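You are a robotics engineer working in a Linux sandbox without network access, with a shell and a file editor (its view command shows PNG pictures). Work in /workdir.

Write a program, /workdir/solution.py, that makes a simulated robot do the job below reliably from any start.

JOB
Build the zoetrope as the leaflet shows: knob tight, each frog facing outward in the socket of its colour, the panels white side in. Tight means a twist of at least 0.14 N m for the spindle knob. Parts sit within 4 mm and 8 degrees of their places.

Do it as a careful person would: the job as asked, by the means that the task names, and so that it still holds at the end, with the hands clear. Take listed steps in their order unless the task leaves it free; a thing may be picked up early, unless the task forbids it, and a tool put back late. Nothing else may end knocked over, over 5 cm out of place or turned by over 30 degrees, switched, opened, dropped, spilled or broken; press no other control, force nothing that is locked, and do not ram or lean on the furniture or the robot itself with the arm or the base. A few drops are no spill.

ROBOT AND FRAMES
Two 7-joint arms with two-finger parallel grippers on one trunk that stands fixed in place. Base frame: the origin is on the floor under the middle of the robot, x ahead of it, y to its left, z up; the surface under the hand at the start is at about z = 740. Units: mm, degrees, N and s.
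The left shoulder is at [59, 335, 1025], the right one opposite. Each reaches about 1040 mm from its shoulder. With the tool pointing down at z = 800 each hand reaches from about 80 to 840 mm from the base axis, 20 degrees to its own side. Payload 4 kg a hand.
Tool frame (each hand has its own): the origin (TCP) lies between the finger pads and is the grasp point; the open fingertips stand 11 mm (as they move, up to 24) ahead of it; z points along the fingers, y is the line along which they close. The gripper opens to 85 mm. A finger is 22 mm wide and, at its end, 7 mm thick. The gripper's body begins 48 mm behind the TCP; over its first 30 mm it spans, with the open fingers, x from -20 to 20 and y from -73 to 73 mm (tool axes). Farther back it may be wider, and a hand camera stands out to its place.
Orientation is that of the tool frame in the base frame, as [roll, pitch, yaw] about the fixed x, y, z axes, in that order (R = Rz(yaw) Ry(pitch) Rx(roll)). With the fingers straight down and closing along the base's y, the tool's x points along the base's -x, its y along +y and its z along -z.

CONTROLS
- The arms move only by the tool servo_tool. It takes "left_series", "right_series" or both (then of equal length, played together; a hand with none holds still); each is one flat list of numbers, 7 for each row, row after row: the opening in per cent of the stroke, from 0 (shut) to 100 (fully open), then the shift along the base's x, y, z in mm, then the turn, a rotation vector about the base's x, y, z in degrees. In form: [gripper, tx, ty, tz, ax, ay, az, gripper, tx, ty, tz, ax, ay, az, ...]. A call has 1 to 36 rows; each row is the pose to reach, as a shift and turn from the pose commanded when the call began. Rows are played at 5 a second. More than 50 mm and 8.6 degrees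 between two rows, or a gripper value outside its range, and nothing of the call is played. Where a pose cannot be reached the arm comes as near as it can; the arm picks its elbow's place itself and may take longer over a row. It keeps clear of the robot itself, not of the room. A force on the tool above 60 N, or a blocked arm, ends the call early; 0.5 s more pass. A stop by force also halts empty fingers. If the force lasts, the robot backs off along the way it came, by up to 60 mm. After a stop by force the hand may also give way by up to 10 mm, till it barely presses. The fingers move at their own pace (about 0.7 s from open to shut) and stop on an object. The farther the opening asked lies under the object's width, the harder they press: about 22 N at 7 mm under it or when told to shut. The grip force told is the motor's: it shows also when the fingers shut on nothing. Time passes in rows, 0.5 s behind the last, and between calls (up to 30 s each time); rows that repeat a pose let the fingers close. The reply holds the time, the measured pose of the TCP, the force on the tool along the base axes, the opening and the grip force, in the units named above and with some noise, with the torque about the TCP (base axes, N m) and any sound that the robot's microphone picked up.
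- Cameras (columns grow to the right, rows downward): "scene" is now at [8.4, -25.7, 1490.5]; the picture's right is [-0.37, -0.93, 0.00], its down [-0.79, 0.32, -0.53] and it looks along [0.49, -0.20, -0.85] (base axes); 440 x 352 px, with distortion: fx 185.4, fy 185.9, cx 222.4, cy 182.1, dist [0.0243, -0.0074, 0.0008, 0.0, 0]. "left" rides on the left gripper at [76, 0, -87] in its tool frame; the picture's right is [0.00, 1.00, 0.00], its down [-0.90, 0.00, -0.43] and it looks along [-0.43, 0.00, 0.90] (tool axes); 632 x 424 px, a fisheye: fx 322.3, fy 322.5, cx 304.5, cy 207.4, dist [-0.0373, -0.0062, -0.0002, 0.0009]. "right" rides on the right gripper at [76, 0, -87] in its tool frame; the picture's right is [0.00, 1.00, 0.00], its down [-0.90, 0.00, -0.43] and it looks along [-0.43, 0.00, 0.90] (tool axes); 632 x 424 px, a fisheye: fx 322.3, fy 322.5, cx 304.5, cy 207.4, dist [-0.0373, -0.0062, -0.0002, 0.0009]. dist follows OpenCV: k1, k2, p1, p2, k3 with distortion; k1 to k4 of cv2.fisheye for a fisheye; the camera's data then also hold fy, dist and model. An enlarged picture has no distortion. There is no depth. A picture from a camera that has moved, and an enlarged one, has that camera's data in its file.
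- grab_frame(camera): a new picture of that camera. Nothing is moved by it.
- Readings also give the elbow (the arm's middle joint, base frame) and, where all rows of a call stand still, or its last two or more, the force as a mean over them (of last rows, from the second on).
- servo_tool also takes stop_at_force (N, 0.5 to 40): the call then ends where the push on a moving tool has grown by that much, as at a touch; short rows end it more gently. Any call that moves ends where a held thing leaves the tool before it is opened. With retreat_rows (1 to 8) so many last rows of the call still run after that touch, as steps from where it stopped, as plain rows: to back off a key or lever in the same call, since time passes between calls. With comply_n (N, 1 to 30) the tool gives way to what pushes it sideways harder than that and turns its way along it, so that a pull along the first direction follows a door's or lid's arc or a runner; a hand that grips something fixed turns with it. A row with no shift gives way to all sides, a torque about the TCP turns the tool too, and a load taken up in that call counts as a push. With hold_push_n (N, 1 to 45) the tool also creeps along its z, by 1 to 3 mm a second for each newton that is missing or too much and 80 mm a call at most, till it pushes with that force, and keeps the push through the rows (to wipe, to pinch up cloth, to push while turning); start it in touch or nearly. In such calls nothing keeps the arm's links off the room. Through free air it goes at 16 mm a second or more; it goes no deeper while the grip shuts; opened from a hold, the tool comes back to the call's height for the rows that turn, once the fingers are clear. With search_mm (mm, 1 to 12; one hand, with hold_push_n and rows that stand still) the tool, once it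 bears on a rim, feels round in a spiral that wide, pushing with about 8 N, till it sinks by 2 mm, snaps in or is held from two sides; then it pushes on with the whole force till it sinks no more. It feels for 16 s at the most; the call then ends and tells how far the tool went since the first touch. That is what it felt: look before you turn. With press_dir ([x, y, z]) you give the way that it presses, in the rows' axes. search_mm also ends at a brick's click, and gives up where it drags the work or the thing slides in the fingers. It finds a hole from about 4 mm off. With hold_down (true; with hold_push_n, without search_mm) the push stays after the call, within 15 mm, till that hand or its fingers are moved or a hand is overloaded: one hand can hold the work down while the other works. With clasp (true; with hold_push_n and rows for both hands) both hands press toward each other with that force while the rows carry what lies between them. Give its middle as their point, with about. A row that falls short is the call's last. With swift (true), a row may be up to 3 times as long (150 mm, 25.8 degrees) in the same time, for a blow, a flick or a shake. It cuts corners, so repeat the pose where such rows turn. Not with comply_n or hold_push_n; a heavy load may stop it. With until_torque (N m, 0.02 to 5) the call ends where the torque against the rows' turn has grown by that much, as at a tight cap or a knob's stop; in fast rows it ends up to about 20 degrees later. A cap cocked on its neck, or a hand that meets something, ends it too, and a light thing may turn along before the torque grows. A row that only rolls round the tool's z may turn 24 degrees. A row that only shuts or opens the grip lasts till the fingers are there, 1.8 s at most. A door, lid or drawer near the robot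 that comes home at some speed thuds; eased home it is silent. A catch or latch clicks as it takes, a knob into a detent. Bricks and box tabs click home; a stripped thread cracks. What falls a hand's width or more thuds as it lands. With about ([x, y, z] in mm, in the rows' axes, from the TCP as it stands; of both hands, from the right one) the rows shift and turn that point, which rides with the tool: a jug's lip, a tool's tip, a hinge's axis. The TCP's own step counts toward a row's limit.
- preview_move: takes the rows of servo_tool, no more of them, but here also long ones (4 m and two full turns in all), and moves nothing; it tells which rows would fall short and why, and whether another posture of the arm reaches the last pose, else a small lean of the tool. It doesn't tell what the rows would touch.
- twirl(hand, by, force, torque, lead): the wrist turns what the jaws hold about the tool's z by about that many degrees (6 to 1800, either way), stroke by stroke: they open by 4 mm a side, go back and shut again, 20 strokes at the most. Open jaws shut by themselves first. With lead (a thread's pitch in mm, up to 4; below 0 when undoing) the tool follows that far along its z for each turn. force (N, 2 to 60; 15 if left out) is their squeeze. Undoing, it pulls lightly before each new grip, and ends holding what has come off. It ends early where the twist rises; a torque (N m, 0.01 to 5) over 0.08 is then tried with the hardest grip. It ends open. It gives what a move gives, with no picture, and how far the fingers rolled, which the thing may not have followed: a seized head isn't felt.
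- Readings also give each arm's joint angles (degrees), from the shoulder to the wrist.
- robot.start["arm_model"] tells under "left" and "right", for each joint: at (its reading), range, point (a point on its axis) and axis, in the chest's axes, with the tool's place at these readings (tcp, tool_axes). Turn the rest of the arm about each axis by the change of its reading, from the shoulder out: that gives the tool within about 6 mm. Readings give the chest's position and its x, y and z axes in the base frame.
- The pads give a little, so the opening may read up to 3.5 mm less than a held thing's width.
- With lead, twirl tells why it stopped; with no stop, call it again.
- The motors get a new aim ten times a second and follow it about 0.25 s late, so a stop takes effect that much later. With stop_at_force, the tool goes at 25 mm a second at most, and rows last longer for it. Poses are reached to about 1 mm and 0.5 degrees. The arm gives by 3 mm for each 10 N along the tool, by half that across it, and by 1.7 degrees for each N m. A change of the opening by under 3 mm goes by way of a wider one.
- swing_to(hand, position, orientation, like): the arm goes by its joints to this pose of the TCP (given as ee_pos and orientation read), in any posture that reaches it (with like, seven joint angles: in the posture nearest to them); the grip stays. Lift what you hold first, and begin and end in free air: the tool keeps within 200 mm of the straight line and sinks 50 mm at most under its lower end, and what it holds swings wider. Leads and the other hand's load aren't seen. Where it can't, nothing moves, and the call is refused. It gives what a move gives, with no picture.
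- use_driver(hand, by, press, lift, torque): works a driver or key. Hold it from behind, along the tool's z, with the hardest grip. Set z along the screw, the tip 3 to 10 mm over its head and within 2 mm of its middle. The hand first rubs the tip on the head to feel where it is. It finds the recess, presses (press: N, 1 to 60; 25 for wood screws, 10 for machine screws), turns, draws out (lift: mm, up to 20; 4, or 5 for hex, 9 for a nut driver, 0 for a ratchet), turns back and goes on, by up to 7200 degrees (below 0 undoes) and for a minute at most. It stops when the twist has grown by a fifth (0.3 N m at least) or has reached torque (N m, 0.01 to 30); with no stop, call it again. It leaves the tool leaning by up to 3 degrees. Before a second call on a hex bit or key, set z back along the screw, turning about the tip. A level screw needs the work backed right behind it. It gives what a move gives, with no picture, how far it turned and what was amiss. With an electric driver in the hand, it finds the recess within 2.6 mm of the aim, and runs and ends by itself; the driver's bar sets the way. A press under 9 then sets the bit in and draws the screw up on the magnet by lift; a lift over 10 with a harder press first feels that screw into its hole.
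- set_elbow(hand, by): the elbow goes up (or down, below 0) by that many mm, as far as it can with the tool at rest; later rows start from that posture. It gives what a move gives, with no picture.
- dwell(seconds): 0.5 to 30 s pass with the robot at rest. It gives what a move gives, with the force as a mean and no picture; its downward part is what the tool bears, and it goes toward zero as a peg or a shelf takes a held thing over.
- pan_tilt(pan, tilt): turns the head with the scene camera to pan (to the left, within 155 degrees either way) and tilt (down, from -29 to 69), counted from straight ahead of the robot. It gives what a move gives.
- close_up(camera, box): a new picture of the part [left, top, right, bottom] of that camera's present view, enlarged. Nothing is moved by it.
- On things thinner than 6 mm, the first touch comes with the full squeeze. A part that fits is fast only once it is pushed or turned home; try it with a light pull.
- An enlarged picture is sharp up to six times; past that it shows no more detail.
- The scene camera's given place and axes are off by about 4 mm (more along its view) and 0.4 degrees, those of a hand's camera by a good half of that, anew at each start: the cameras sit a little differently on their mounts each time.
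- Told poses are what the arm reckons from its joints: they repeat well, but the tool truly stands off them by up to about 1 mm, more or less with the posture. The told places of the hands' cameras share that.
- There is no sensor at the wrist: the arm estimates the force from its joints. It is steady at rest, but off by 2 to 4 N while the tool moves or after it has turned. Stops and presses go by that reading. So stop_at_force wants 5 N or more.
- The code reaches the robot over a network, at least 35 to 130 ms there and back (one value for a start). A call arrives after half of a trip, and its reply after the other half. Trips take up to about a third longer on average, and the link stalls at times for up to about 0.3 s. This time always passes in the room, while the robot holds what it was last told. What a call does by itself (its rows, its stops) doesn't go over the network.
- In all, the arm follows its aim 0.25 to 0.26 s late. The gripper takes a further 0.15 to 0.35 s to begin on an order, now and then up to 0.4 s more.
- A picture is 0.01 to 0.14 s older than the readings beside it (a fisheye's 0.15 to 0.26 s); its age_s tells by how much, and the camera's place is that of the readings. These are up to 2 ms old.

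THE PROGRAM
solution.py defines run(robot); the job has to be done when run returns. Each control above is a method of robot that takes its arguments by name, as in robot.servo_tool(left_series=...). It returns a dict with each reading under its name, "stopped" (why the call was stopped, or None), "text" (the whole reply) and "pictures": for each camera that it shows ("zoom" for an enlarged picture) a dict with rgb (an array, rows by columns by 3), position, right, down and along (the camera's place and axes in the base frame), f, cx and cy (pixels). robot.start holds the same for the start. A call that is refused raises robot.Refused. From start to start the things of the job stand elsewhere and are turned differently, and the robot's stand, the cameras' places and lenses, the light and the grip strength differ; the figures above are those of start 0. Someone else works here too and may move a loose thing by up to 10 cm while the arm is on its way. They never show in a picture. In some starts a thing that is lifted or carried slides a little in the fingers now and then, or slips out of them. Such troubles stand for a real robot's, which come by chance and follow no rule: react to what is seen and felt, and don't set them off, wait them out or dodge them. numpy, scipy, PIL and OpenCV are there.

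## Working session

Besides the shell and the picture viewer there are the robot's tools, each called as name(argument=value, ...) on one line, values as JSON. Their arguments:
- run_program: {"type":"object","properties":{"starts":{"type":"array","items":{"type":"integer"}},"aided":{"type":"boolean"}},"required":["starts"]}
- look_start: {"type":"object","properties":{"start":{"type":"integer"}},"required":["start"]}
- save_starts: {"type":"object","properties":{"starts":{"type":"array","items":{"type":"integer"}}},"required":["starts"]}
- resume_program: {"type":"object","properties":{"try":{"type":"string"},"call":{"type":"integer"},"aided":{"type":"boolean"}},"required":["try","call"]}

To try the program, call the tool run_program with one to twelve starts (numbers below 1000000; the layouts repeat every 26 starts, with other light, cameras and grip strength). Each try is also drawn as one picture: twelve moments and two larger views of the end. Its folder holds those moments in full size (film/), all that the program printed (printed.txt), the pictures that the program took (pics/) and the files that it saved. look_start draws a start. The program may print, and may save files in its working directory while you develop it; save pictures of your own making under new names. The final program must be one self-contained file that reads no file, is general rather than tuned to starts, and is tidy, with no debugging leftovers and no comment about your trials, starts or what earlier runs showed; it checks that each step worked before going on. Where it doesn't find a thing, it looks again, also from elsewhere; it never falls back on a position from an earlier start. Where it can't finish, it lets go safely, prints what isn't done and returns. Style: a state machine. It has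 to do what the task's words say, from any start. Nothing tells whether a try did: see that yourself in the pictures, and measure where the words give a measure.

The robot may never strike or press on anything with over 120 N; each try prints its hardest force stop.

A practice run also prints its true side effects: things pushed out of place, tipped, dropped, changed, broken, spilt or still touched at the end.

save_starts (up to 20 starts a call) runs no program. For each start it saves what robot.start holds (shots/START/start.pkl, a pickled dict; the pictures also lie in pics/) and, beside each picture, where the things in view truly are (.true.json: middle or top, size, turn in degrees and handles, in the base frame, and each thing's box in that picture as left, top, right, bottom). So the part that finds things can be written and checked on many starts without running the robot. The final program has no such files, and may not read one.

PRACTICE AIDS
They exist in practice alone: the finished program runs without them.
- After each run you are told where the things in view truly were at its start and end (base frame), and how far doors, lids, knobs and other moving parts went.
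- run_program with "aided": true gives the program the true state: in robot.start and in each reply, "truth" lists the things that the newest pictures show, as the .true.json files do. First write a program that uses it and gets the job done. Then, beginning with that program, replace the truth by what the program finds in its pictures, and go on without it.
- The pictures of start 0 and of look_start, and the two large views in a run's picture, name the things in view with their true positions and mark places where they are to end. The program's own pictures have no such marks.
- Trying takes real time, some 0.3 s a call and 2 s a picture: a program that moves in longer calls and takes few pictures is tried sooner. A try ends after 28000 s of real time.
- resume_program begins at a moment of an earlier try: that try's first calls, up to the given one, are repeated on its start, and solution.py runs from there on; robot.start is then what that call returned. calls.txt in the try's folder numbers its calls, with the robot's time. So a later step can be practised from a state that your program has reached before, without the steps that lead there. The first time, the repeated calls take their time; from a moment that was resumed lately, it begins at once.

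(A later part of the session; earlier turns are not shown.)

```bash
cd /workdir; cat src/00_head.py src/30_parts.py
```

```text
"""Builds the zoetrope: platter on the spindle, knob tight, eight frogs, eight panels.

Every part is found in the head camera's survey, measured from close by with a
hand camera, picked up, measured again in the hand, lowered until it is felt to
be home, and checked in a last picture. The state machine is at the end.
Units are mm, degrees and N.
"""

import contextlib
import copy
import functools
import itertools
from collections import namedtuple
from enum import Enum, auto

import cv2
import numpy as np
from scipy.spatial.transform import Rotation
# --------------------------------------------------------------------------
# The things on the table, each in its own frame: origin under its middle, z up
# --------------------------------------------------------------------------

TABLE, BOARD = 740.0, 11.0
STATIONS = [Pose.upright((0, 0, 0), 45 * k) for k in range(8)]

Grasp = namedtuple("Grasp", "tool opening width cost leeway probe")


def pinch(point, yaw, pitch, depth, opening, width, cost=0.0, leeway=4.5, probe=0.0):
    """A grasp whose fingertips reach past a point by this depth and shut to this width, within the leeway.

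    Before they shut, the fingers feel on by probe for what the part lies on.
    """
    axes = fingers_down(yaw, pitch)
    tool = Pose(axes, np.add(point, axes[:, 2] * (depth - tip_ahead(width))))
    return Grasp(tool, opening, width, cost, leeway, probe)


def flanks(radius, low, high, bearing, count):
    """The two sides of an upright cylinder seen from this bearing."""
    return np.concatenate([segment(level(bearing + side) * radius + UP * low,
                                   level(bearing + side) * radius + UP * high, count) for side in (90, -90)])


class Thing:
    """Something with a pose (None while unknown), edges to fit and solids to keep clear of."""

    name = ""
    pose = None
    lines = solids = None

    def edges(self, pose, view):
        return self.lines


class Board(Thing):
    name = "platter's board"
    lines = rectangle(153, 139, BOARD, 16, 16)
    solids = solid((-153, 153), (-139, 139), (-20, BOARD))


class Rack(Thing):
    """The board with the panels' row of slots along its x and eight small holders beside them."""

    name = "rack"
    SLOTS = [Pose(p=(38 * (k - 3.5), 0, BOARD)) for k in range(8)]
    HOLDERS = [Pose(p=(x, y, BOARD)) for x in (-111, -37, 37, 111) for y in (-100, -175)]
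    lines = np.concatenate([placed(Pose(p=-87.5 * EY), Board.lines)]
                           + [placed(holder, rectangle(8, 8, 12, 2, 2)) for holder in HOLDERS]
                           + [segment(slot((0, y, 55)), slot((0, y, 100)), 3) for slot in SLOTS for y in (-38, 38)])
    solids = np.concatenate([moved(Pose(p=-87.5 * EY), Board.solids)]
                            + [solid((-8, 8), (-8, 8), (0, 12), frame=holder) for holder in HOLDERS]
                            + [solid((-6, 6), (-42, 42), (0, 14), frame=slot) for slot in SLOTS])


class Leaflet(Thing):
    """A tent card; the origin is the middle of its front edge."""

    name = "leaflet"
    PAPER = (1.01, 1.0, 0.96)
    FACE = Pose(turn(-60 * EY)) @ Pose(p=151 * EX)
    CLOUD = FACE(block(np.linspace(-155, 155, 9), np.linspace(-215, 215, 13), [0]))
    lines = placed(FACE, rectangle(151, 210.5, 0, 14, 18))
    solids = np.concatenate([solid((-151, 151), (-211, 211), (-40, 0), frame=FACE),
                             solid((140, 305), (-211, 211), (0, 262))])


class Foot(Thing):
    name = "foot"
    RADIUS, COLLAR, SPINDLE = 87.0, 32.0, 82.0
    COLLAR_CLOUD = np.concatenate([arc(26, 20, 16)[:, 0], arc(26, COLLAR, 16)[:, 0]])
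    lines = np.concatenate([arc(RADIUS, 15, 36, 0, 220), arc(RADIUS, 3, 14, 180, 100), arc(22.7, COLLAR, 16)])
    solids = np.concatenate([post(RADIUS, 0, 15), post(65, 0, 22), post(23, 0, COLLAR), post(4, 0, SPINDLE)])

    def edges(self, pose, view):
        bearing = heading(pose.inv()(view.pose.p))
        return np.concatenate([arc(self.RADIUS, 15, 40, bearing + 180, 220), arc(22.7, self.COLLAR, 30, bearing, 240),
                               flanks(3.95, self.COLLAR, 72, bearing, 10), arc(2.0, self.SPINDLE, 10)])


class Part(Thing):
    """A thing that is built in.

    clouds are its convex pieces and body is a set of balls that fills it. All
    of it lies within size of its middle, and it is held at its handle. It goes
    into its seat along its z, by travel from where it enters; before that it is
    held off along its x by sidestep, so that the seat can be seen. A fit with at
    least the merit sure counts as having found it. misses are the places where
    it was looked for in vain, falls those where it left the hand, fumbles the
    grasps that failed, and barred the arms that found no way to it.
    """

    clouds = body = middle = handle = station = None
    size, travel, sidestep, sure = 0.0, 0.0, 0.0, 0.0
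    merit, setbacks = 0.0, 0
    misses = falls = fumbles = barred = ()
    fitted = False

    @property
    def place(self):
        return self.pose(self.middle)

    @property
    def stands(self):
        return self.pose.tilt < 10

    def grasps(self):
        """The grasps, in its own frame, with which it can be built in."""
        raise NotImplementedError

    def spare_grasps(self):
        """Grasps on the first of its solids, which leave room for the other hand to take it over."""
        return []

    def rough_grasps(self):
        """Grasps from above, however it lies now, that will do for moving it to a free place."""
        points, found = self.pose(self.body[:, :3] + self.body[:, 3:] * globe(80)[:, None]).reshape(-1, 3), []
        for yaw, pitch, roll in itertools.product(range(0, 360, 15), (0, -15, 15, -30, 30), (0, -12, 12)):
            frame = Pose(fingers_down(yaw, pitch) @ turn(EX * roll), self.place)
            along, across, down = frame.inv()(points).T
            for shift, depth in itertools.product((0, -7, 7), (10, 6, 3, 0)):
                low, high = np.sort(across[(abs(along - shift) < 11) & (down < depth)])[[0, -1]]
                width = round(high - low)
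                tool = self.pose.inv() @ frame @ Pose(p=(shift, (low + high) / 2, depth - tip_ahead(min(width, 50))))
                cost = (width + abs(shift) + abs(low + high)) / 3 + abs(roll) / 6 - depth
                found += [Grasp(tool, width + play, width, cost + 10 - play / 2, max(10, width - 20), 0.0)
                          for play in (12, 6) if width < 50]
        return found

    def fumbled(self, grasp):
        """How often a grasp like this one has failed."""
        return sum(np.less(grasp.tool.gap(failed.tool), (3, 20)).all() for failed in self.fumbles)

    def lowest(self, pose):
        return min(pose(cloud)[:, 2].min() for cloud in self.clouds)


class Platter(Part):
    name = "platter"
    RADIUS, FLOOR, RIM, HUB = 120.0, 6.0, 22.0, 40.0
    SOCKETS = [station @ Pose(p=(66, 0, 6)) for station in STATIONS]
    SLOTS = [station @ Pose.upright((106, 0, 6), 180) for station in STATIONS]
    SOCKET = block((-12, 12), (-12, 12), (0, 12))
    SOCKET_LINES = np.concatenate([rectangle(10.85, 10.85, 11, 6, 6), rectangle(5.75, 5.75, 11, 3, 3)])
    SLOT_LINES = rectangle(5.3, 41.3, 16, 2, 12)
    HUB_GRASP = pinch(UP * HUB, 0, 0, 10, 42, 31.8)
    middle = handle = UP * 20
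    size, travel, sure = 120.0, 50.0, 0.45

    def __init__(self):
        self.lines = np.concatenate([placed(socket, self.SOCKET_LINES) for socket in self.SOCKETS]
                                    + [placed(slot, self.SLOT_LINES) for slot in self.SLOTS])
        self.solids = np.concatenate([post(self.RADIUS, 0, self.FLOOR), post(16, 0, self.HUB)]
                                     + [solid((-11, 11), (-11, 11), (0, 11), frame=socket) for socket in self.SOCKETS]
                                     + [solid((-5.3, 5.3), (-42, 42), (0, 16), frame=slot) for slot in self.SLOTS])
        self.clouds = [np.concatenate([arc(self.RADIUS, z, 40)[:, 0] for z in (0, self.RIM)])]
        centres = np.concatenate([arc(radius, 11, radius // 3)[:, 0] for radius in (108, 80, 50, 25)])
        self.body = np.c_[centres, np.full(len(centres), 11.0)]

    def grasps(self):
        return [pinch(UP * self.HUB, yaw, 0, 28, 58, 31.8) for yaw in np.arange(22.5, 360, 45)]


class Knob(Part):
    """A knurled nut with a closed cap on top and a neck below."""

    name, tints = "knob", ("brass", "yellow")
    middle = handle = UP * 16.5
    size, travel, sure = 25.0, 9.0, 0.6
    LEAD, HEIGHT = 1.25, 26.0
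    TWIST_GRASP = pinch(middle, 0, 0, 6, 37, 27.8)
    PROFILE = ((13.6, 9.6), (13.7, 22.0), (13.5, 23.0), (8.25, HEIGHT))
    UPPER_RINGS, LOWER_RINGS = [(8.25, HEIGHT), (12.5, 23.75)], [(7.6, 0.4), (4.3, 0), (3.4, 1.5)]
    clouds = [np.concatenate([arc(radius, z, 60)[:, 0] for radius, z in PROFILE]),
              np.concatenate([arc(7.9, z, 40)[:, 0] for z in (0.4, 10)])]
    solids = np.concatenate([post(7.7, 0, 10), post(13.7, 9.5, 26)])
    body = np.array([(0, 0, 16.5, 14), (0, 0, 7, 7.5)])

    def outline(self, pose, view):
        return silhouette(self.clouds, pose, view, 2.0)

    def edges(self, pose, view):
        above = unit(pose.inv()(view.pose.p))[2]
        rings = self.UPPER_RINGS if above > 0.3 else self.LOWER_RINGS if above < -0.3 else []
        return np.concatenate([self.outline(pose, view)] + [arc(*ring, 20) for ring in rings])

    def grasps(self):
        return [pinch(self.middle, yaw, 0, depth, opening, 27.8, (45 - opening) / 4 + 11 - depth)
                for yaw in range(0, 360, 20) for depth, opening in ((11, 45), (11, 37), (6, 45), (6, 37), (2, 37))]

    def spare_grasps(self):
        return [pinch(UP * z, yaw, pitch, depth, 29, 15.4) for yaw in range(0, 360, 15)
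                for pitch, z, depth in ((180, 0, 7.5), (90, -3.5, 7), (-90, -3.5, 7))]


class Frog(Part):
    """A frog on a square stem, looking along its x. Each colour shows another moment of the hop."""

    PITCHES = (0, 14, 12, 6, 0, -6, -12, -10)
    STEMS = (27.1, 35.7, 47.9, 58.6, 63.5, 57.2, 46.0, 33.9)
    LEGS = (6.75, 8.1, 10.25, 10.5, 10.2, 10.25, 10.1, 8.0)
    TRUNK = np.array([15.3, 12.35, 9.45])
    size, travel, sure = 50.0, 11.0, 0.7

    def __init__(self, station):
        self.station, self.colour = station, COLOURS[station]
        self.name = f"{self.colour} frog"
        self.tints = ("yellow", "brass") if self.colour == "yellow" else (self.colour,)
        stem, leg = self.STEMS[station], self.LEGS[station]
        self.middle = self.handle = np.array([0.9, 0, stem])
        self.trunk = trunk = Pose(turn(-EY * self.PITCHES[station]), self.middle)
        self.hips = trunk((-9, 0, -leg))
        self.skin = [trunk(lump(0, self.TRUNK, 900, 3.2)), block((-4, 4), (-4, 4), (0, stem))]
        self.eyes = []
        self.solids = [solid((-4, 4), (-4, 4), (0, stem)), solid((-15.3, 15.3), (-12.4, 12.4), (-10, 9.5), 8, trunk)]
        beads = [(x, y, 0, 9.5) for x in (-6, 6) for y in (-3.2, 3.2)]
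        for side in (-1, 1):
            self.skin += [trunk(lump((10.5, 9 * side, -7.9), (3.8, 2.85, 4.5), 120)),
                          trunk(lump((-9, 10.5 * side, -leg), (9, 4.2, leg), 300))]
            self.eyes += [trunk(lump((8, 7 * side, 10.7), 4.7, 200))]
            self.solids += [solid((-17, -1), 10.5 * side + np.array([-4, 4]), (1 - 2 * leg, 0), 4, trunk),
                            moved(trunk @ Pose(p=(8, 7 * side, 0)), post(4.7, 0, 15.2))]
            beads += [(-9 + x, 10.5 * side, z * (leg - 4) - leg, 4.2) for x, z in ((-5, 0), (4, 0), (0, -1), (0, 0))]
            beads += [(10.5, 9 * side, -8.5, 3.6)]
        beads = np.array(beads + [(8, -7, 10.7, 4.7), (8, 7, 10.7, 4.7)])
        self.body = np.r_[balls((0, 0), (0, 0), (0, stem - 5), 4.5), np.c_[trunk(beads[:, :3]), beads[:, 3]]]
        self.clouds, self.solids = self.skin + self.eyes, np.concatenate(self.solids)
        self.bare = min(cloud[:, 2].min() for cloud in self.skin[2:])

    def behind_trunk(self, points, eye):
        sight = points + np.arange(0, 32, 2.0)[:, None, None] * unit(eye - points)
        return np.linalg.norm(self.trunk.inv()(sight) / self.TRUNK, 3.2, -1).min(0) < 1.02

    def skin_edges(self, pose, view, lookalikes=()):
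        """The outline of the skin, except in front of things of the same colour."""
        return silhouette(self.skin, pose, view, 1.6, self.eyes + [pose.inv()(cloud) for cloud in lookalikes])

    def edges(self, pose, view, lookalikes=()):
        rims = silhouette(self.eyes, pose, view, 1.6)
        rims = rims[~self.behind_trunk(rims[:, 0], pose.inv()(view.pose.p))]
        return np.r_[self.skin_edges(pose, view, lookalikes), rims]

    def grasps(self):
        """From the sides it is held by its hips, which must be well within the pads."""
        holds = [(self.hips + ahead * EX, yaw, 27.5, 13, 1.5 * (ahead - 6)) for yaw in (0, 180) for ahead in (6, 9)]
        holds += [(self.middle, yaw, 33, 22, 7) for yaw in (90, 270)]
        return [pinch(point, yaw, pitch, depth - less, width + play, width, cost + more + less ** 2 / 24 + 4 - play / 4)
                for point, yaw, width, depth, cost in holds
                for pitch, more in ((0, 0), (15, 2), (30, 6), (-15, 7), (-30, 14))
                for play, less in itertools.product((16, 10), (0, 7, 11))]

    def spare_grasps(self):
        highest = self.bare - 14
        found = []
        for yaw, pitch, depth in itertools.product(range(0, 360, 15), range(-180, 180, 15), (7, 4.5, 2.5, 1)):
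            if abs(pitch) >= 60:
                cost = abs(wrap(yaw, 90)) / 10 + abs(abs(pitch) - 90) / 30 + (7 - depth) / 2
                found += [pinch(UP * z, yaw, pitch, depth, 22, 8, cost + (highest - z) / 8)
                          for z in np.arange(highest, -5, -4.0)[:4]]
        return found


class Panel(Part):
    """A panel whose white side, with a black band at its foot, looks along its x."""

    HALF, HEIGHT, BAND, DARK = 38.0, 100.0, 17.0, 0.55
    middle, handle = UP * 50, UP * 92
    size, travel, sidestep, sure = 72.0, 16.0, -20.0, 0.5
    CORNERS = np.array([(0, -HALF, 0), (0, HALF, 0), (0, HALF, HEIGHT), (0, -HALF, HEIGHT)])
    lines = placed(Pose(turn(90 * EY), middle), rectangle(HEIGHT / 2, HALF, 0, 8, 8))
    WHITE = placed(Pose(turn(90 * EY), UP * 58), rectangle(41, 37, 2, 16, 16))
    clouds = [block((-2, 2), (-HALF, HALF), (0, HEIGHT))]
    solids = solid((-2, 2), (-HALF, HALF), (0, HEIGHT))
    body = balls((0, 0), (-HALF, HALF), (0, HEIGHT), 5.0)

    def __init__(self, number):
        self.name = f"panel {number + 1}"
        self.rack_pose = None

    def sunk(self, pose):
        """Up to what height a slot may hide it."""
        return self.travel if pose.tilt < 15 and pose.p[2] < TABLE + Foot.COLLAR + Platter.RIM else -np.inf

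    def profile(self, eye):
        """The corners that show, in their order, from a point in its plane; none from any other point."""
        if abs(unit(eye - self.middle)[0]) > 0.1:
            return []
        corners = self.CORNERS[np.argsort(np.cross(unit(self.CORNERS - eye), self.middle - eye)[:, 0])]
        return corners[((eye - corners) * (corners - self.middle) > 0).any(1)]

    def edges(self, pose, view):
        """Seen edge on, its corners count much. Seen from the front, the white outshines its thin black frame."""
        eye = pose.inv()(view.pose.p)
        facing, outline = unit(eye - self.middle)[0], silhouette(self.clouds, pose, view, 3.0)
        white = self.WHITE[self.WHITE[:, 0, 2] > (0 if facing > 0.55 else self.BAND + 1 if facing > 0.1 else np.inf)]
        edges = np.concatenate([white, outline[(outline[:, 0, 2] < self.BAND) | (facing < 0.55)]]
                               + [segment(corner - EX, corner + EX, 16) for corner in self.profile(eye)])
        return edges[edges[:, 0, 2] > self.sunk(pose)]

    def grasps(self):
        return [pinch(self.handle, yaw, pitch, 13, 20, 4, pitch / 4, 2) for yaw in (90, 270) for pitch in (0, 12, 24)]

    @staticmethod
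    def upended(pose):
        return pose.swung(180 * EX, Panel.middle)

    def from_other_end(self, grasps):
        return [grasp._replace(tool=self.upended(Pose()) @ grasp.tool) for grasp in grasps]

    def spare_grasps(self):
        choices = itertools.product((50, 65, 80, 93), (0, 180), range(-135, 136, 15), (0, 5, 9.5))
        across = [pinch(UP * z, yaw, pitch, 8 - probe, STROKE, 2 * self.HALF, (z - 50) / 8 + probe / 2, probe=probe)
                  for z, yaw, pitch, probe in choices]
        pinches = [pinch((0, self.HALF * np.sin(np.radians(yaw)) * side, z), yaw, side * pitch, 20, 22, 4, 0, 2)
                   for yaw in (90, 270) for side in (-1, 1) for z, pitch in ((65, 90), (100, 45))]
        found = [grasp for grasp in across + pinches if grasp.tool.inv()(self.CORNERS)[:, 2].min() > -35]
        return found + self.from_other_end(found)

    def rough_grasps(self):
        return []


def finger_boxes(opening):
    """The fingers in the tool frame, as spans along x, y and z and the size of balls to fill them."""
    tip, inner = tip_ahead(opening), opening / 2
    return [(xs, sorted(side * np.array(ys)), zs, radius) for side in (-1, 1) for xs, ys, zs, radius in (
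        ((-11, 11), (inner, inner + 6.5), (tip - 37.5, tip), 3.25),
        ((-8, 8), (inner + 4, inner + 13.5), (tip - 45, tip - 7), 4.75),
        ((-19, 19), (inner + 2, inner + 32), (-75, tip - 41), 9))]


def jaw_boxes(opening):
    """The fingers and the gripper's body."""
    return finger_boxes(opening) + [
        ((-20, 20), (-46, 46), (-100, -48), 13), ((-20, 20), (-73, 73), (-100, -68), 13),
        ((-55, -30), (-17, 17), (-122, -80), 12), ((-38, 38), (-38, 38), (-175, -97), 25)]


def gripper_boxes(opening):
    """The fingers, the gripper's body, the camera and the wrist."""
    return jaw_boxes(opening) + [((63, 97), (-17, 17), (-117, -83), 12), ((30, 80), (-45, 45), (-175, -128), 20),
                                 ((-48, 48), (-48, 48), (-370, -150), 48)]


@functools.lru_cache(None)
def gripper_body(opening):
    return np.concatenate([balls(*box) for box in gripper_boxes(opening)])


def gripper_solids(opening):
    return np.concatenate([solid(*box[:3]) for box in gripper_boxes(opening)])


def pad_points(width):
    """Points on the grey sides of the fingers' pads that face the hand camera, in the tool frame."""
    across = width / 2 + np.arange(2, 6)
    return block([11], np.r_[across, -across], tip_ahead(width) - np.arange(10, 34, 2))


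def finger_edges(side, width):
    """The edges of one finger's pad, in the tool frame, as the hand camera sees them."""
    tip, inner = tip_ahead(width), width / 2
    lines = [((11, 6.5, -6), (11, 6.5, -37.4), 10), ((9.7, 0.8, -1.65), (9.7, 5.7, -1.65), 8),
             ((4, 0, 0), (-4, 0, 0), 6), ((-11, 0, -7), (-11, 0, -24), 10),
             ((11, 2.3, -37.45), (11, 5.7, -37.45), 3)]
    return np.concatenate([segment(*((np.add(end, (0, inner, tip)) * (1, side, 1)) for end in (a, b)), count)
                           for a, b, count in lines])
```

```bash
cd /workdir; cat src/45_scene.py src/20_robot.py
```

```text
# --------------------------------------------------------------------------
# What is known of the table
# --------------------------------------------------------------------------

class Scene:
    """All things on the table, with the poses at which they were last seen."""

    def __init__(self):
        self.foot, self.rack, self.leaflet, self.board = Foot(), Rack(), Leaflet(), Board()
        self.platter, self.knob = Platter(), Knob()
        self.frogs = [Frog(station) for station in range(8)]
        self.panels = [Panel(number) for number in range(8)]
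        self.stages = [[self.platter], [self.knob], self.frogs, self.panels]
        self.parts = sum(self.stages, [])
        self.things = [self.foot, self.rack, self.leaflet, self.board] + self.parts

    def solids(self, *left_out):
        return np.concatenate([solid((100, 1500), (-1500, 1500), (TABLE - 100, TABLE))] + [
            moved(thing.pose, thing.solids) for thing in self.things if thing.pose and thing not in left_out])

    def ground(self, point, *left_out):
        """The height of the table, the board or the platter under a point."""
        heights = [TABLE]
        for thing, top in ((self.rack, BOARD), (self.board, BOARD), (self.platter, Platter.FLOOR)):
            if thing.pose and thing not in left_out:
                inside = distances(thing.solids[:1], thing.pose.inv()([point]) * (1, 1, 0) + UP)[0, 0] < 0
                heights += [thing.pose.p[2] + top] * int(inside)
        return max(heights)

    def from_edge(self, point):
        """How far a point is inside the table's edges; the rack stands in its near left corner."""
        x, y, _ = point - self.rack.pose.p
        return min(x + 205, 490 - x, y + 995, 205 - y)

    def on_table(self, point):
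        return self.from_edge(point) > -20

    def work_area(self):
        """Spots on the table from the rack to the platter's board."""
        spots = self.rack.pose(block(range(-120, 160, 20), range(-900, -60, 20), [0]))
        return spots[spots[:, 1] > self.board.pose.p[1] - 60]

    def small_loose_parts(self):
        return [part for part in self.frogs + [self.knob] if not part.fitted]

    # Seats.

    def stations(self, part):
        """The places on the platter at which a part may go."""
        if isinstance(part, Panel):
            return sorted(set(range(8)) - {panel.station for panel in self.panels if panel.fitted})
        return [part.station]

    def seat(self, part, station):
        """The pose of a part when it is home. The round parts keep their turn."""
        if part is self.platter:
            return Pose.upright(self.foot.pose(UP * Foot.COLLAR), part.pose.yaw)
        if part is self.knob:
            return Pose.upright(self.platter.pose(UP * (Platter.HUB + 1)), part.pose.yaw)
        return self.platter.pose @ (Platter.SLOTS if isinstance(part, Panel) else Platter.SOCKETS)[station]

    def is_home(self, part, station):
        seat = self.seat(part, station)
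        off = part.place - seat(part.middle)
        return norm(off * (1, 1, 0.85 if off[2] > 0 else 0.3)) < 3.3 and part.pose.gap(seat)[1] < 7

    def near_platter(self, part):
        return self.platter.fitted and norm((part.place - self.platter.place)[:2]) < Platter.RADIUS + 10

    def on_spindle(self, part):
        return norm((part.pose.p - self.foot.pose.p)[:2]) < 4 and part.stands

    def place_platter(self, pose):
        """Takes note of the platter's pose on the spindle, and so of the foot's and of all that is built in."""
        self.platter.pose = pose
        self.foot.pose = Pose(p=pose.p - UP * Foot.COLLAR)
        for part in self.parts[1:]:
            if part.fitted:
                part.pose = self.seat(part, part.station)

    # Seeing.

    @staticmethod
    def spot_fixture(view, thing, xs, ys, yaws):
        pose, merit = find_fixture(view, thing, xs, ys, yaws)
        if merit < 0.25:
            raise Setback(f"the {thing.name} was not found")
        thing.pose = pose

    def fill_rack(self):
        for panel, slot in zip(self.panels, Rack.SLOTS):
            panel.pose = panel.rack_pose = self.rack.pose @ slot

    def spot_board(self, view):
        """The platter's board is of the same wood as the rack's."""
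        wood = wood_like(view, self.rack.pose(block(range(-140, 141, 10), (-140, -205), [BOARD])),
                         [self.foot.pose(arc(130, 0, 60)[:, 0])])
        view = copy.copy(view)
        view.blind = 1 - cv2.dilate(cv2.morphologyEx(wood.astype(np.uint8), cv2.MORPH_OPEN, disc(15)), disc(15))
        x, y, _ = self.platter.pose.p
        self.board.pose, _ = find_fixture(view, self.board, (x - 160, x + 160), (y - 150, y + 150), range(-10, 11, 2))

    def lookalikes(self, part):
        """The convex bodies, in the base frame, that have the colour of a frog or of the knob."""
        known = [(self.platter, socket(Platter.SOCKET))
                 for socket, colour in zip(Platter.SOCKETS, COLOURS) if colour in part.tints]
        if "brass" in part.tints:
            known += [(self.foot, Foot.COLLAR_CLOUD)] * (not self.platter.fitted)
            for other in (self.knob, self.frogs[COLOURS.index("yellow")]):
                if other is not part and other.merit > other.sure:
                    known += [(other, cloud) for cloud in other.clouds]
        return [thing.pose(cloud) for thing, cloud in known if thing.pose]

    def sightings(self, views, frog, point):
        return [Sighting(view, frog, point, self.lookalikes(frog)) for view in views]

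    def unobstructed(self, views, part, pose):
        """The views, blind where a panel or a part that is built in stands before a part at this pose."""
        below_platter = pose(part.middle)[2] < TABLE + Foot.COLLAR
        others = [other for other in self.parts[0 if below_platter else 1:]
                  if other is not part and other.pose and (other.fitted or isinstance(other, Panel))]
        spots, clear = pose(part.body[::1 + len(part.body) // 20, :3]), []
        for view in views:
            sight = np.concatenate([spots + far * unit(view.pose.p - spots) for far in range(12, 200, 4)])
            clear.append(view.without([other.pose(cloud) for other in others for cloud in other.clouds
                                       if distances(moved(other.pose, other.solids[:2]), sight).min() < 3]))
        return clear

    def patches(self, view, part):
        """Places in a view that have the colour of a frog or the knob and are nothing else that is known."""
        blind = view.without(self.lookalikes(part) + [self.leaflet.pose(Leaflet.CLOUD)]).blind
        return [blob.place for blob in blobs(view, coloured(view, *part.tints) * (1 - blind), TABLE + 28, 60, 4.0)
                if blob.area < 2500 and self.on_table(blob.place)]

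    def stray_panel(self, views, panel):
        """Looks in two views for a panel that rests on something and is none of the other panels."""
        solids, others = self.solids(panel), [other for other in self.panels if other.pose and other is not panel]
        unexplained = [view.without([other.pose(other.clouds[0]) for other in others]) for view in views]

        def likeness(pose, error):
            rests = -5 - error < clearance(solids, panel.body, pose) < 6 + error
            return panel_likeness(unexplained, pose) if rests and self.on_table(pose(panel.middle)) else 0.0

        rough = [right_way_up(views, pose) for pose in panel_poses(views) if pose(panel.middle)[2] > TABLE - 20]
        rough = sorted((Fit(pose, likeness(pose, 16)) for pose in rough), key=lambda fit: -fit.merit)
        starts = distinct(filter(None, [panel.pose] + [pose for pose, merit in rough if merit > 0.5]), 12, 4, 6)
        fits = [find_panel(self.unobstructed(views, panel, pose), panel, pose) for pose in starts]
        return best_fit(self.weighed(panel, Fit(pose, merit * likeness(pose, 4) ** 2)) for pose, merit in fits)

    def spot(self, view, part, within=np.inf):
        """Looks in one view for the platter, or for a frog or the knob within so much of where it was seen."""
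        if part is self.platter:
            rough = find_platter(view, TABLE + BOARD)
            return rough if rough.merit > 0.35 else NOTHING
        if isinstance(part, Panel):
            return NOTHING
        places = [place for place in self.patches(view, part) if not part.pose or norm(place - part.place) < within]
        return best_fit(self.weighed(part, find_knob([view], part, place, self.ground(place)) if part is self.knob
                                     else find_frog(self.sightings([view], part, place), self.ground(place)))
                        for place in places[:4])

    @staticmethod
    def weighed(part, fit):
        """A fit with less merit for each time that the part was looked for there in vain."""
        misses = sum(norm((fit.pose(part.middle) - place)[:2]) < 35 for place in part.misses if fit.pose)
        return fit._replace(merit=fit.merit - 0.1 * misses)

    def foot_has_moved(self, view):
        """Whether a view shows the foot at another place; takes note of it."""
        x, y, _ = self.foot.pose.p
        pose, merit = find_fixture(view, self.foot, (x - 120, x + 120), (y - 120, y + 120), [0])
        collar = view.project(pose(arc(15, Foot.COLLAR, 20)[:, 0]))
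        brass = np.mean(view.sample(collar, coloured(view, *Knob.tints)) * view.shows(collar))
        has_moved = merit > 0.35 and brass > 0.6 and pose.gap(self.foot.pose)[0] > 8
        if has_moved:
            self.foot.pose = pose
        return has_moved

    def refresh(self, view, *left_out):
        """Takes note of the foot, the loose frogs and the knob, if a view shows them better or elsewhere."""
        if not self.platter.fitted:
            self.foot_has_moved(view)
        for part in self.small_loose_parts():
            known = part.pose and part.merit > part.sure
            pose, merit = NOTHING if part in left_out else self.spot(view, part, 140 if known else np.inf)
            needed = np.clip(part.merit if part.pose else 0.0, 0.65 * part.sure, part.sure)
            if merit > needed and view.shows(view.project(pose(part.body[:, :3]))).all():
                if not known or merit > part.merit - 0.08 or norm(pose(part.middle) - part.place) > 30:
                    part.pose, part.merit = pose, merit

    def remeasure(self, views, part, pose, axes, how):
        """Measures a part that is near a pose; how tells in what ways it may be off, along and about these axes.

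        If it does not fit well that way, it is taken to be askew, provided that this fits clearly better.
        """
        views, place = self.unobstructed(views, part, pose), pose(part.middle)
        if isinstance(part, Frog):
            sightings = self.sightings(views, part, place)
            refine = functools.partial(refine_frog, sightings, reaches=(5, 3, 2), strictness=0.35)
        elif isinstance(part, Panel):
            refine = functools.partial(refine_panel, views, part, reaches=(3, 1.5, 0.8))
        elif part is self.knob:
            refine = functools.partial(fit_pose, knob_views(views, place), part.edges, reaches=(4, 3, 2, 1, 0.8))
        else:
            refine = functools.partial(fit_pose, views, part.edges, reaches=(3, 1.5, 0.8))
        frame = Pose(axes, pose(part.handle))
        fit = refit(refine, pose, frame, how)
        askew = refit(refine, pose, frame, ASKEW) if fit.merit < part.sure + 0.1 and how is not MEASURED else NOTHING
        return askew if askew.merit > max(fit.merit + 0.15, part.sure) else fit

    def measure_offered(self, views, part, tool):
        """The pose of a part in the fingers of this tool, from two views."""
        fit = self.remeasure(views, part, part.pose, views[0].pose.R, OFFERED)
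        if isinstance(part, Frog) and fit.merit < 0.85:
            fit = best_fit([fit, find_frog(self.sightings(views, part, part.place))])
        if isinstance(part, Panel) and fit.merit < 0.7:
            fit = best_fit([fit, panel_in_fingers(views, part, part.pose, tool)])
        return Fit(right_way_up(views, fit.pose), fit.merit) if isinstance(part, Panel) else fit

    def measure(self, views, part):
        """The pose of a loose part from two views of the place where it was spotted."""
        clear = self.unobstructed(views, part, part.pose)
        if isinstance(part, Frog):
            fit = find_frog(self.sightings(clear, part, part.pose(part.middle * 0.8)))
        elif part is self.knob:
            fit = find_knob(clear, part, part.place)
        elif part is self.platter:
            fit = best_fit(find_platter(views[0], TABLE + height) for height in range(0, 80, 11))
            if fit.pose:
                leaning = lean_platter(views, fit.pose)
                fit = best_fit(self.remeasure(views, part, start, np.eye(3), LOOSE)
                               for start in (Pose.upright(leaning.p, leaning.yaw), leaning))
        else:
            start = white_side_first(views, part.pose)
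            fit = self.remeasure(views, part, start, np.eye(3), OFFERED) if part.stands else NOTHING
            if fit.merit < 0.7:
                fit = best_fit([fit, self.stray_panel(views, part)])
        return self.grounded(views, part, *fit) if fit.pose else fit

    def grounded(self, views, part, pose, merit):
        """Shifts a pose that is about on the ground along the line of sight onto it, and doubts one in mid-air."""
        sight = pose(part.middle) - np.mean([view.pose.p for view in views], 0)
        drop = self.ground(pose(part.middle), part) - part.lowest(pose)
        if -4.5 < drop < 9:
            return Fit(pose.shifted(sight * drop / sight[2]), merit)
        return Fit(pose, merit * (1.0 if clearance(self.solids(part), part.body, pose) < 12 else 0.75))

    def check_seat(self, views, part, station, rival=NOTHING):
        """Looks whether a part is home at a station, rather than where a rival fit has it, and takes note of it."""
        seat = self.seat(part, station)
        start = white_side_first(views, seat) if isinstance(part, Panel) else seat
        pose, merit = self.remeasure(views, part, start, fingers_down(seat.yaw), SEATED)
        part.station, part.fitted = station, False
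        elsewhere = rival.merit > merit + 0.1 and np.greater(rival.pose.gap(pose), (8, 12)).any()
        if merit > 0.75 * part.sure and not elsewhere:
            part.pose = pose
            part.fitted = self.is_home(part, station)
        return part.fitted

    def measure_platter(self, views, screens):
        """Finds how the platter now stands on the spindle; screens are convex bodies in front of it."""
        platter = self.platter
        built = [part.pose(cloud) for part in self.parts[1:] if part.fitted for cloud in part.clouds]
        clear = [view.without(screens + built) for view in views]
        last = Pose.upright(platter.pose.p, platter.pose.yaw)
        refine = functools.partial(fit_pose, clear, platter.edges, reaches=(3, 1.5, 0.8))
        fit = refit(refine, last, Pose(p=last.p), ON_SPINDLE)
        if fit.merit < 0.75:
            near = block(range(-9, 10, 3), range(-9, 10, 3), [0])
            starts = [hunt(clear[:1], platter.lines[::2], near, np.arange(-22, 23, 1.5), last)[0],
                      find_platter(views[0], last.p[2], last.p).pose]
            fit = best_fit([fit] + [refit(refine, start, start, ON_SPINDLE) for start in starts if start])
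        if fit.merit < 0.8 * platter.sure:
            raise Setback("the platter was not seen on the spindle")
        self.place_platter(max((fit.pose @ station for station in STATIONS), key=lambda pose: (
            np.mean([socket_merit(view, pose) for view in views]) + 0.08 * (pose.gap(last)[1] < 22.5))))
# --------------------------------------------------------------------------
# The robot: arms, grippers and cameras
# --------------------------------------------------------------------------

SIDES = ("left", "right")
STROKE = 85.0
PACE = 36.0
LENS = np.array([76.0, 0.0, -87.0])


class Setback(Exception):
    """A step did not work; the state machine looks again and repeats it."""


class NoWay(Setback):
    """An arm cannot get to where it is wanted; it has not moved."""


def fingers_down(yaw, pitch=0.0):
    """Tool axes with the camera side at this heading; pitch lowers the camera side."""
    return turn(UP * yaw) @ np.diag([1.0, -1.0, -1.0]) @ turn(-EY * pitch)


def backed(tool, distance):
    """A tool pose drawn back along the fingers."""
    return tool.shifted(-distance * tool.R[:, 2])


def tip_ahead(width):
    """How far the fingertips stand ahead of the TCP at this opening."""
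    return np.sqrt(57.15 ** 2 - (width / 2 - 5) ** 2) - 32.4


def eased(count):
    """Fractions of a move for so many rows, gentle at both ends."""
    t = np.arange(1, count + 1) / count
    return t if count < 4 else t - 0.35 * np.sin(2 * np.pi * t) / (2 * np.pi)


class Camera:
    """One of the three cameras, with the corrections found for its mount and its colour cast."""

    WIDEST = np.array([1.5, 1.0])

    def __init__(self, rig, name):
        self.rig, self.name = rig, name
        self.error, self.cast = Pose(), np.ones(3)
        self.lens = View(rig.robot.start["pictures"][name]) if name in rig.robot.start["pictures"] else self.frame()

    def frame(self):
        self.lens = View(self.rig.robot.grab_frame(camera=self.name)["pictures"][self.name], self.error, self.cast)
        return self.lens

    def balance(self, view, points, colour=(1.0, 1.0, 1.0)):
        """Finds the colour cast from how one of its views shows points of a known colour."""
        pixels = view.project(points)
        seen = view.sample(pixels[view.shows(pixels)])
        seen = seen[(seen.max(1) < 245) & (seen.min(1) > 25)]
        if len(seen) > 20:
            self.cast = np.clip(self.cast * np.median(seen / seen[:, 1:2], 0) / colour, (0.9, 1, 0.7), (1.35, 1, 1.1))

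    def zoom(self, points):
        """A close-up that shows these points, blind where the gripper is."""
        arm, lens = self.rig.arms.get(self.name), self.lens
        if arm:
            lens.told = arm.pose @ arm.mount
        lens.pose = lens.told @ self.error
        ahead = lens.pose.inv()(points)
        flat = np.clip(ahead[:, :2] / np.maximum(ahead[:, 2:], 1.0), -self.WIDEST, self.WIDEST)
        corners = np.sort(lens.project(lens.pose(block(*zip(flat.min(0), flat.max(0)), [1]))), 0)
        box = np.r_[np.clip(corners[1] - 2, 0, lens.size - 20), np.clip(corners[2] + 2, 20, lens.size)]
        box[2:] = np.maximum(box[2:], box[:2] + 20)
        reply = self.rig.robot.close_up(camera=self.name, box=[int(round(b)) for b in box])
        view = View(reply["pictures"]["zoom"], self.error, self.cast)
        return view.without(arm.clouds) if arm else view


class Arm:
    """One arm: its readings, its reach and its moves."""

    def __init__(self, rig, side):
        self.rig, self.side = rig, side
        self.sign = 1.0 if side == "left" else -1.0
        model = rig.robot.start["arm_model"][side]
        joints = np.array(model["point"])
        self.shoulder = np.r_[joints[0, :2], joints[1, 2]] + rig.reading["chest position"]
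        self.upper, self.fore = norm(joints[3] - joints[1]), norm(joints[5] - joints[3])
        self.hand = norm(model["tcp"] - joints[5])
        self.park = Pose(fingers_down(45 * self.sign), (270, 550 * self.sign, 1110))
        self.opening = min(STROKE, self.width)
        self.camera = Camera(rig, side)
        self.mount = self.pose.inv() @ self.camera.lens.told

    def _read(self, name):
        return np.array(self.rig.reading[f"{self.side}_{name}"], float)

    @property
    def pose(self):
        axes = Rotation.from_euler("xyz", self._read("orientation"), degrees=True).as_matrix()
        return Pose(axes, self._read("ee_pos"))

    @property
    def width(self):
        return float(self._read("grip_width"))

    @property
    def joints(self):
        return self._read("joint angles")

    @property
    def clouds(self):
        """The convex pieces of the gripper, without its camera."""
        return [self.pose(block(*(np.linspace(*span, 5) for span in box[:3]))) for box in jaw_boxes(self.width)]

    def steady_torque(self, count):
        """The torque about the vertical, as the mean of so many readings."""
        return np.mean([self.rig.call("dwell", seconds=0.5)[f"{self.side}_torque"][2] for _ in range(count)])

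    # Kinematics, with the elbow straight up and the links' small sideways offsets left out.

    def posture(self, pose):
        """The joint angles for a pose, and how much farther the arm could stretch."""
        wrist = pose.p - self.hand * pose.R[:, 2] - self.shoulder
        upper, fore = self.upper, self.fore
        bend = np.arccos(np.clip((wrist @ wrist - upper ** 2 - fore ** 2) / (2 * upper * fore), -1, 1))
        lean = angle_between(UP, wrist) - heading([upper + fore * np.cos(bend), fore * np.sin(bend)])
        hand = (turn(UP * heading(wrist)) @ turn(EY * (lean + np.degrees(bend)))).T @ pose.R
        joints = [-self.sign * heading(wrist), lean, 0.0, np.degrees(bend), self.sign * heading(hand[:, 2]),
                  angle_between(UP, hand[:, 2]), -self.sign * heading(hand[2])]
        return np.array(joints), upper + fore - norm(wrist)

    def room(self, *poses, winding=True):
        """How far, in about degrees, the arm stays from its limits at these poses; below 0 they are out of reach."""
        rooms = []
        for pose in poses:
            q, stretch = self.posture(pose)
            rooms += [120 - abs(q[1]), 142 - q[3], (150 - abs(q[4])) / 2, 113 - q[5], q[5] - 12, (stretch - 4) / 2]
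            if winding:
                rooms.append((168 - abs(q[6])) / 2)
        return min(rooms)

    def leg(self, start, end, pace=PACE, wrist=None):
        """The rows of a straight move. Given the last joint's angle, it turns the way that keeps it in range."""
        lean = angle_between(start.R[:, 2], end.R[:, 2]) * unit(np.cross(start.R[:, 2], end.R[:, 2]))
        roll = turn_vector((turn(lean) @ start.R).T @ end.R)[2]

        def at(t):
            return Pose(turn(lean * t) @ start.R @ turn(UP * roll * t), start.p + t * (end.p - start.p))

        if wrist is not None:
            for t in np.linspace(0, 1, 9):
                wrist += wrap(self.posture(at(t))[0][6] - wrist)
            if abs(wrist) > 180:
                roll -= 360 * np.sign(wrist) * self.sign
        count = int(np.ceil(max(norm(end.p - start.p) / pace, np.hypot(norm(lean), roll) / 6.2, 1)))
        return [at(t) for t in eased(count)]

    # Moves.

    def _series(self, rows, origin):
        series, last = [], np.zeros(3)
        for pose in rows:
            short = turn_vector(pose.R @ origin.R.T)
            last = min(short, short - 360 * unit(short), key=lambda vector: norm(vector - last))
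            series += [100 * self.opening / STROKE, *(pose.p - origin.p), *last]
        return {f"{self.side}_series": [float(value) for value in series]}

    def way_home(self):
        """Rows that lead up, over everything on the table, to the parking place."""
        x, y, z = self.pose.p
        high = Pose(self.pose.R, (min(x, 430.0), y, max(z, 1080.0)))
        return self.leg(self.pose, high) + self.leg(high, self.park, wrist=self.joints[6])

    def can_follow(self, rows, onward):
        """Asks the robot whether it can go through these rows from where it is, and on through some more poses."""
        some = [rows[int(k)] for k in np.linspace(0, len(rows) - 1, min(len(rows), 24))] + onward
        try:
            reply = self.rig.robot.preview_move(**self._series(some, self.pose))
        except self.rig.robot.Refused:
            return False
        return "fall short" not in reply["text"]

    def play(self, rows, origin=None, **options):
        """One servo call through these rows; origin is the pose taken as commanded now."""
        return self.rig.call("servo_tool", **self._series(rows, origin or self.pose), **options)

    def follow(self, rows, again=True):
        """Goes through free air and comes to rest at the last row."""
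        origin, waiting = self.pose, rows + rows[-1:]
        while waiting:
            batch = list(itertools.takewhile(lambda pose: origin.gap(pose)[1] < 165, waiting[:36]))
            stopped = self.play(batch, origin)["stopped"]
            if stopped:
                raise Setback(f"the {self.side} arm {stopped}")
            origin, waiting = batch[-1], waiting[len(batch):]
        distance, angle = self.pose.gap(origin)
        if distance > 2.5 or angle > 1.5:
            if not again or norm(self._read("contact_force")) > 10:
                raise Setback(f"the {self.side} arm fell short by {distance:.0f} mm and {angle:.0f} degrees")
            self.follow(self.leg(self.pose, origin), again=False)

    def move(self, target, pace=PACE):
        self.follow(self.leg(self.pose, target, pace))

    def feel(self, target, force, step=2.0):
        """Goes straight toward a pose until it touches something; tells whether it did."""
        return bool(self.play(self.leg(self.pose, target, step)[:36], stop_at_force=force)["stopped"])

    def grip(self, opening):
        self.opening = min(opening, STROKE)
        self.play([self.pose] * 4)

    def swing(self, target):
        """Goes by the joints to a pose, and into the posture that the kinematics above describe."""
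        self.rig.call("swing_to", hand=self.side, position=target.p.tolist(), like=self.posture(target)[0].tolist(),
                      orientation=Rotation.from_matrix(target.R).as_euler("xyz", degrees=True).tolist())

    @property
    def drift(self):
        """How far the shoulder or the wrist has slipped toward its mirrored posture."""
        return 180.0 if self.joints[5] < 0 else abs(self.joints[0] - self.posture(self.pose)[0][0])

    @property
    def parked(self):
        return self.pose.gap(self.park)[0] < 10


class Rig:
    """The robot with its latest readings."""

    def __init__(self, robot):
        self.robot = robot
        self.reading = dict(robot.start)
        self.arms = {}
        for side in SIDES:
            self.arms[side] = Arm(self, side)
        self.head = Camera(self, "scene")

    def call(self, control, **arguments):
        reply = getattr(self.robot, control)(**arguments)
        self.reading.update(reply)
        return reply

    def other(self, arm):
        return self.arms["left" if arm.side == "right" else "right"]
```

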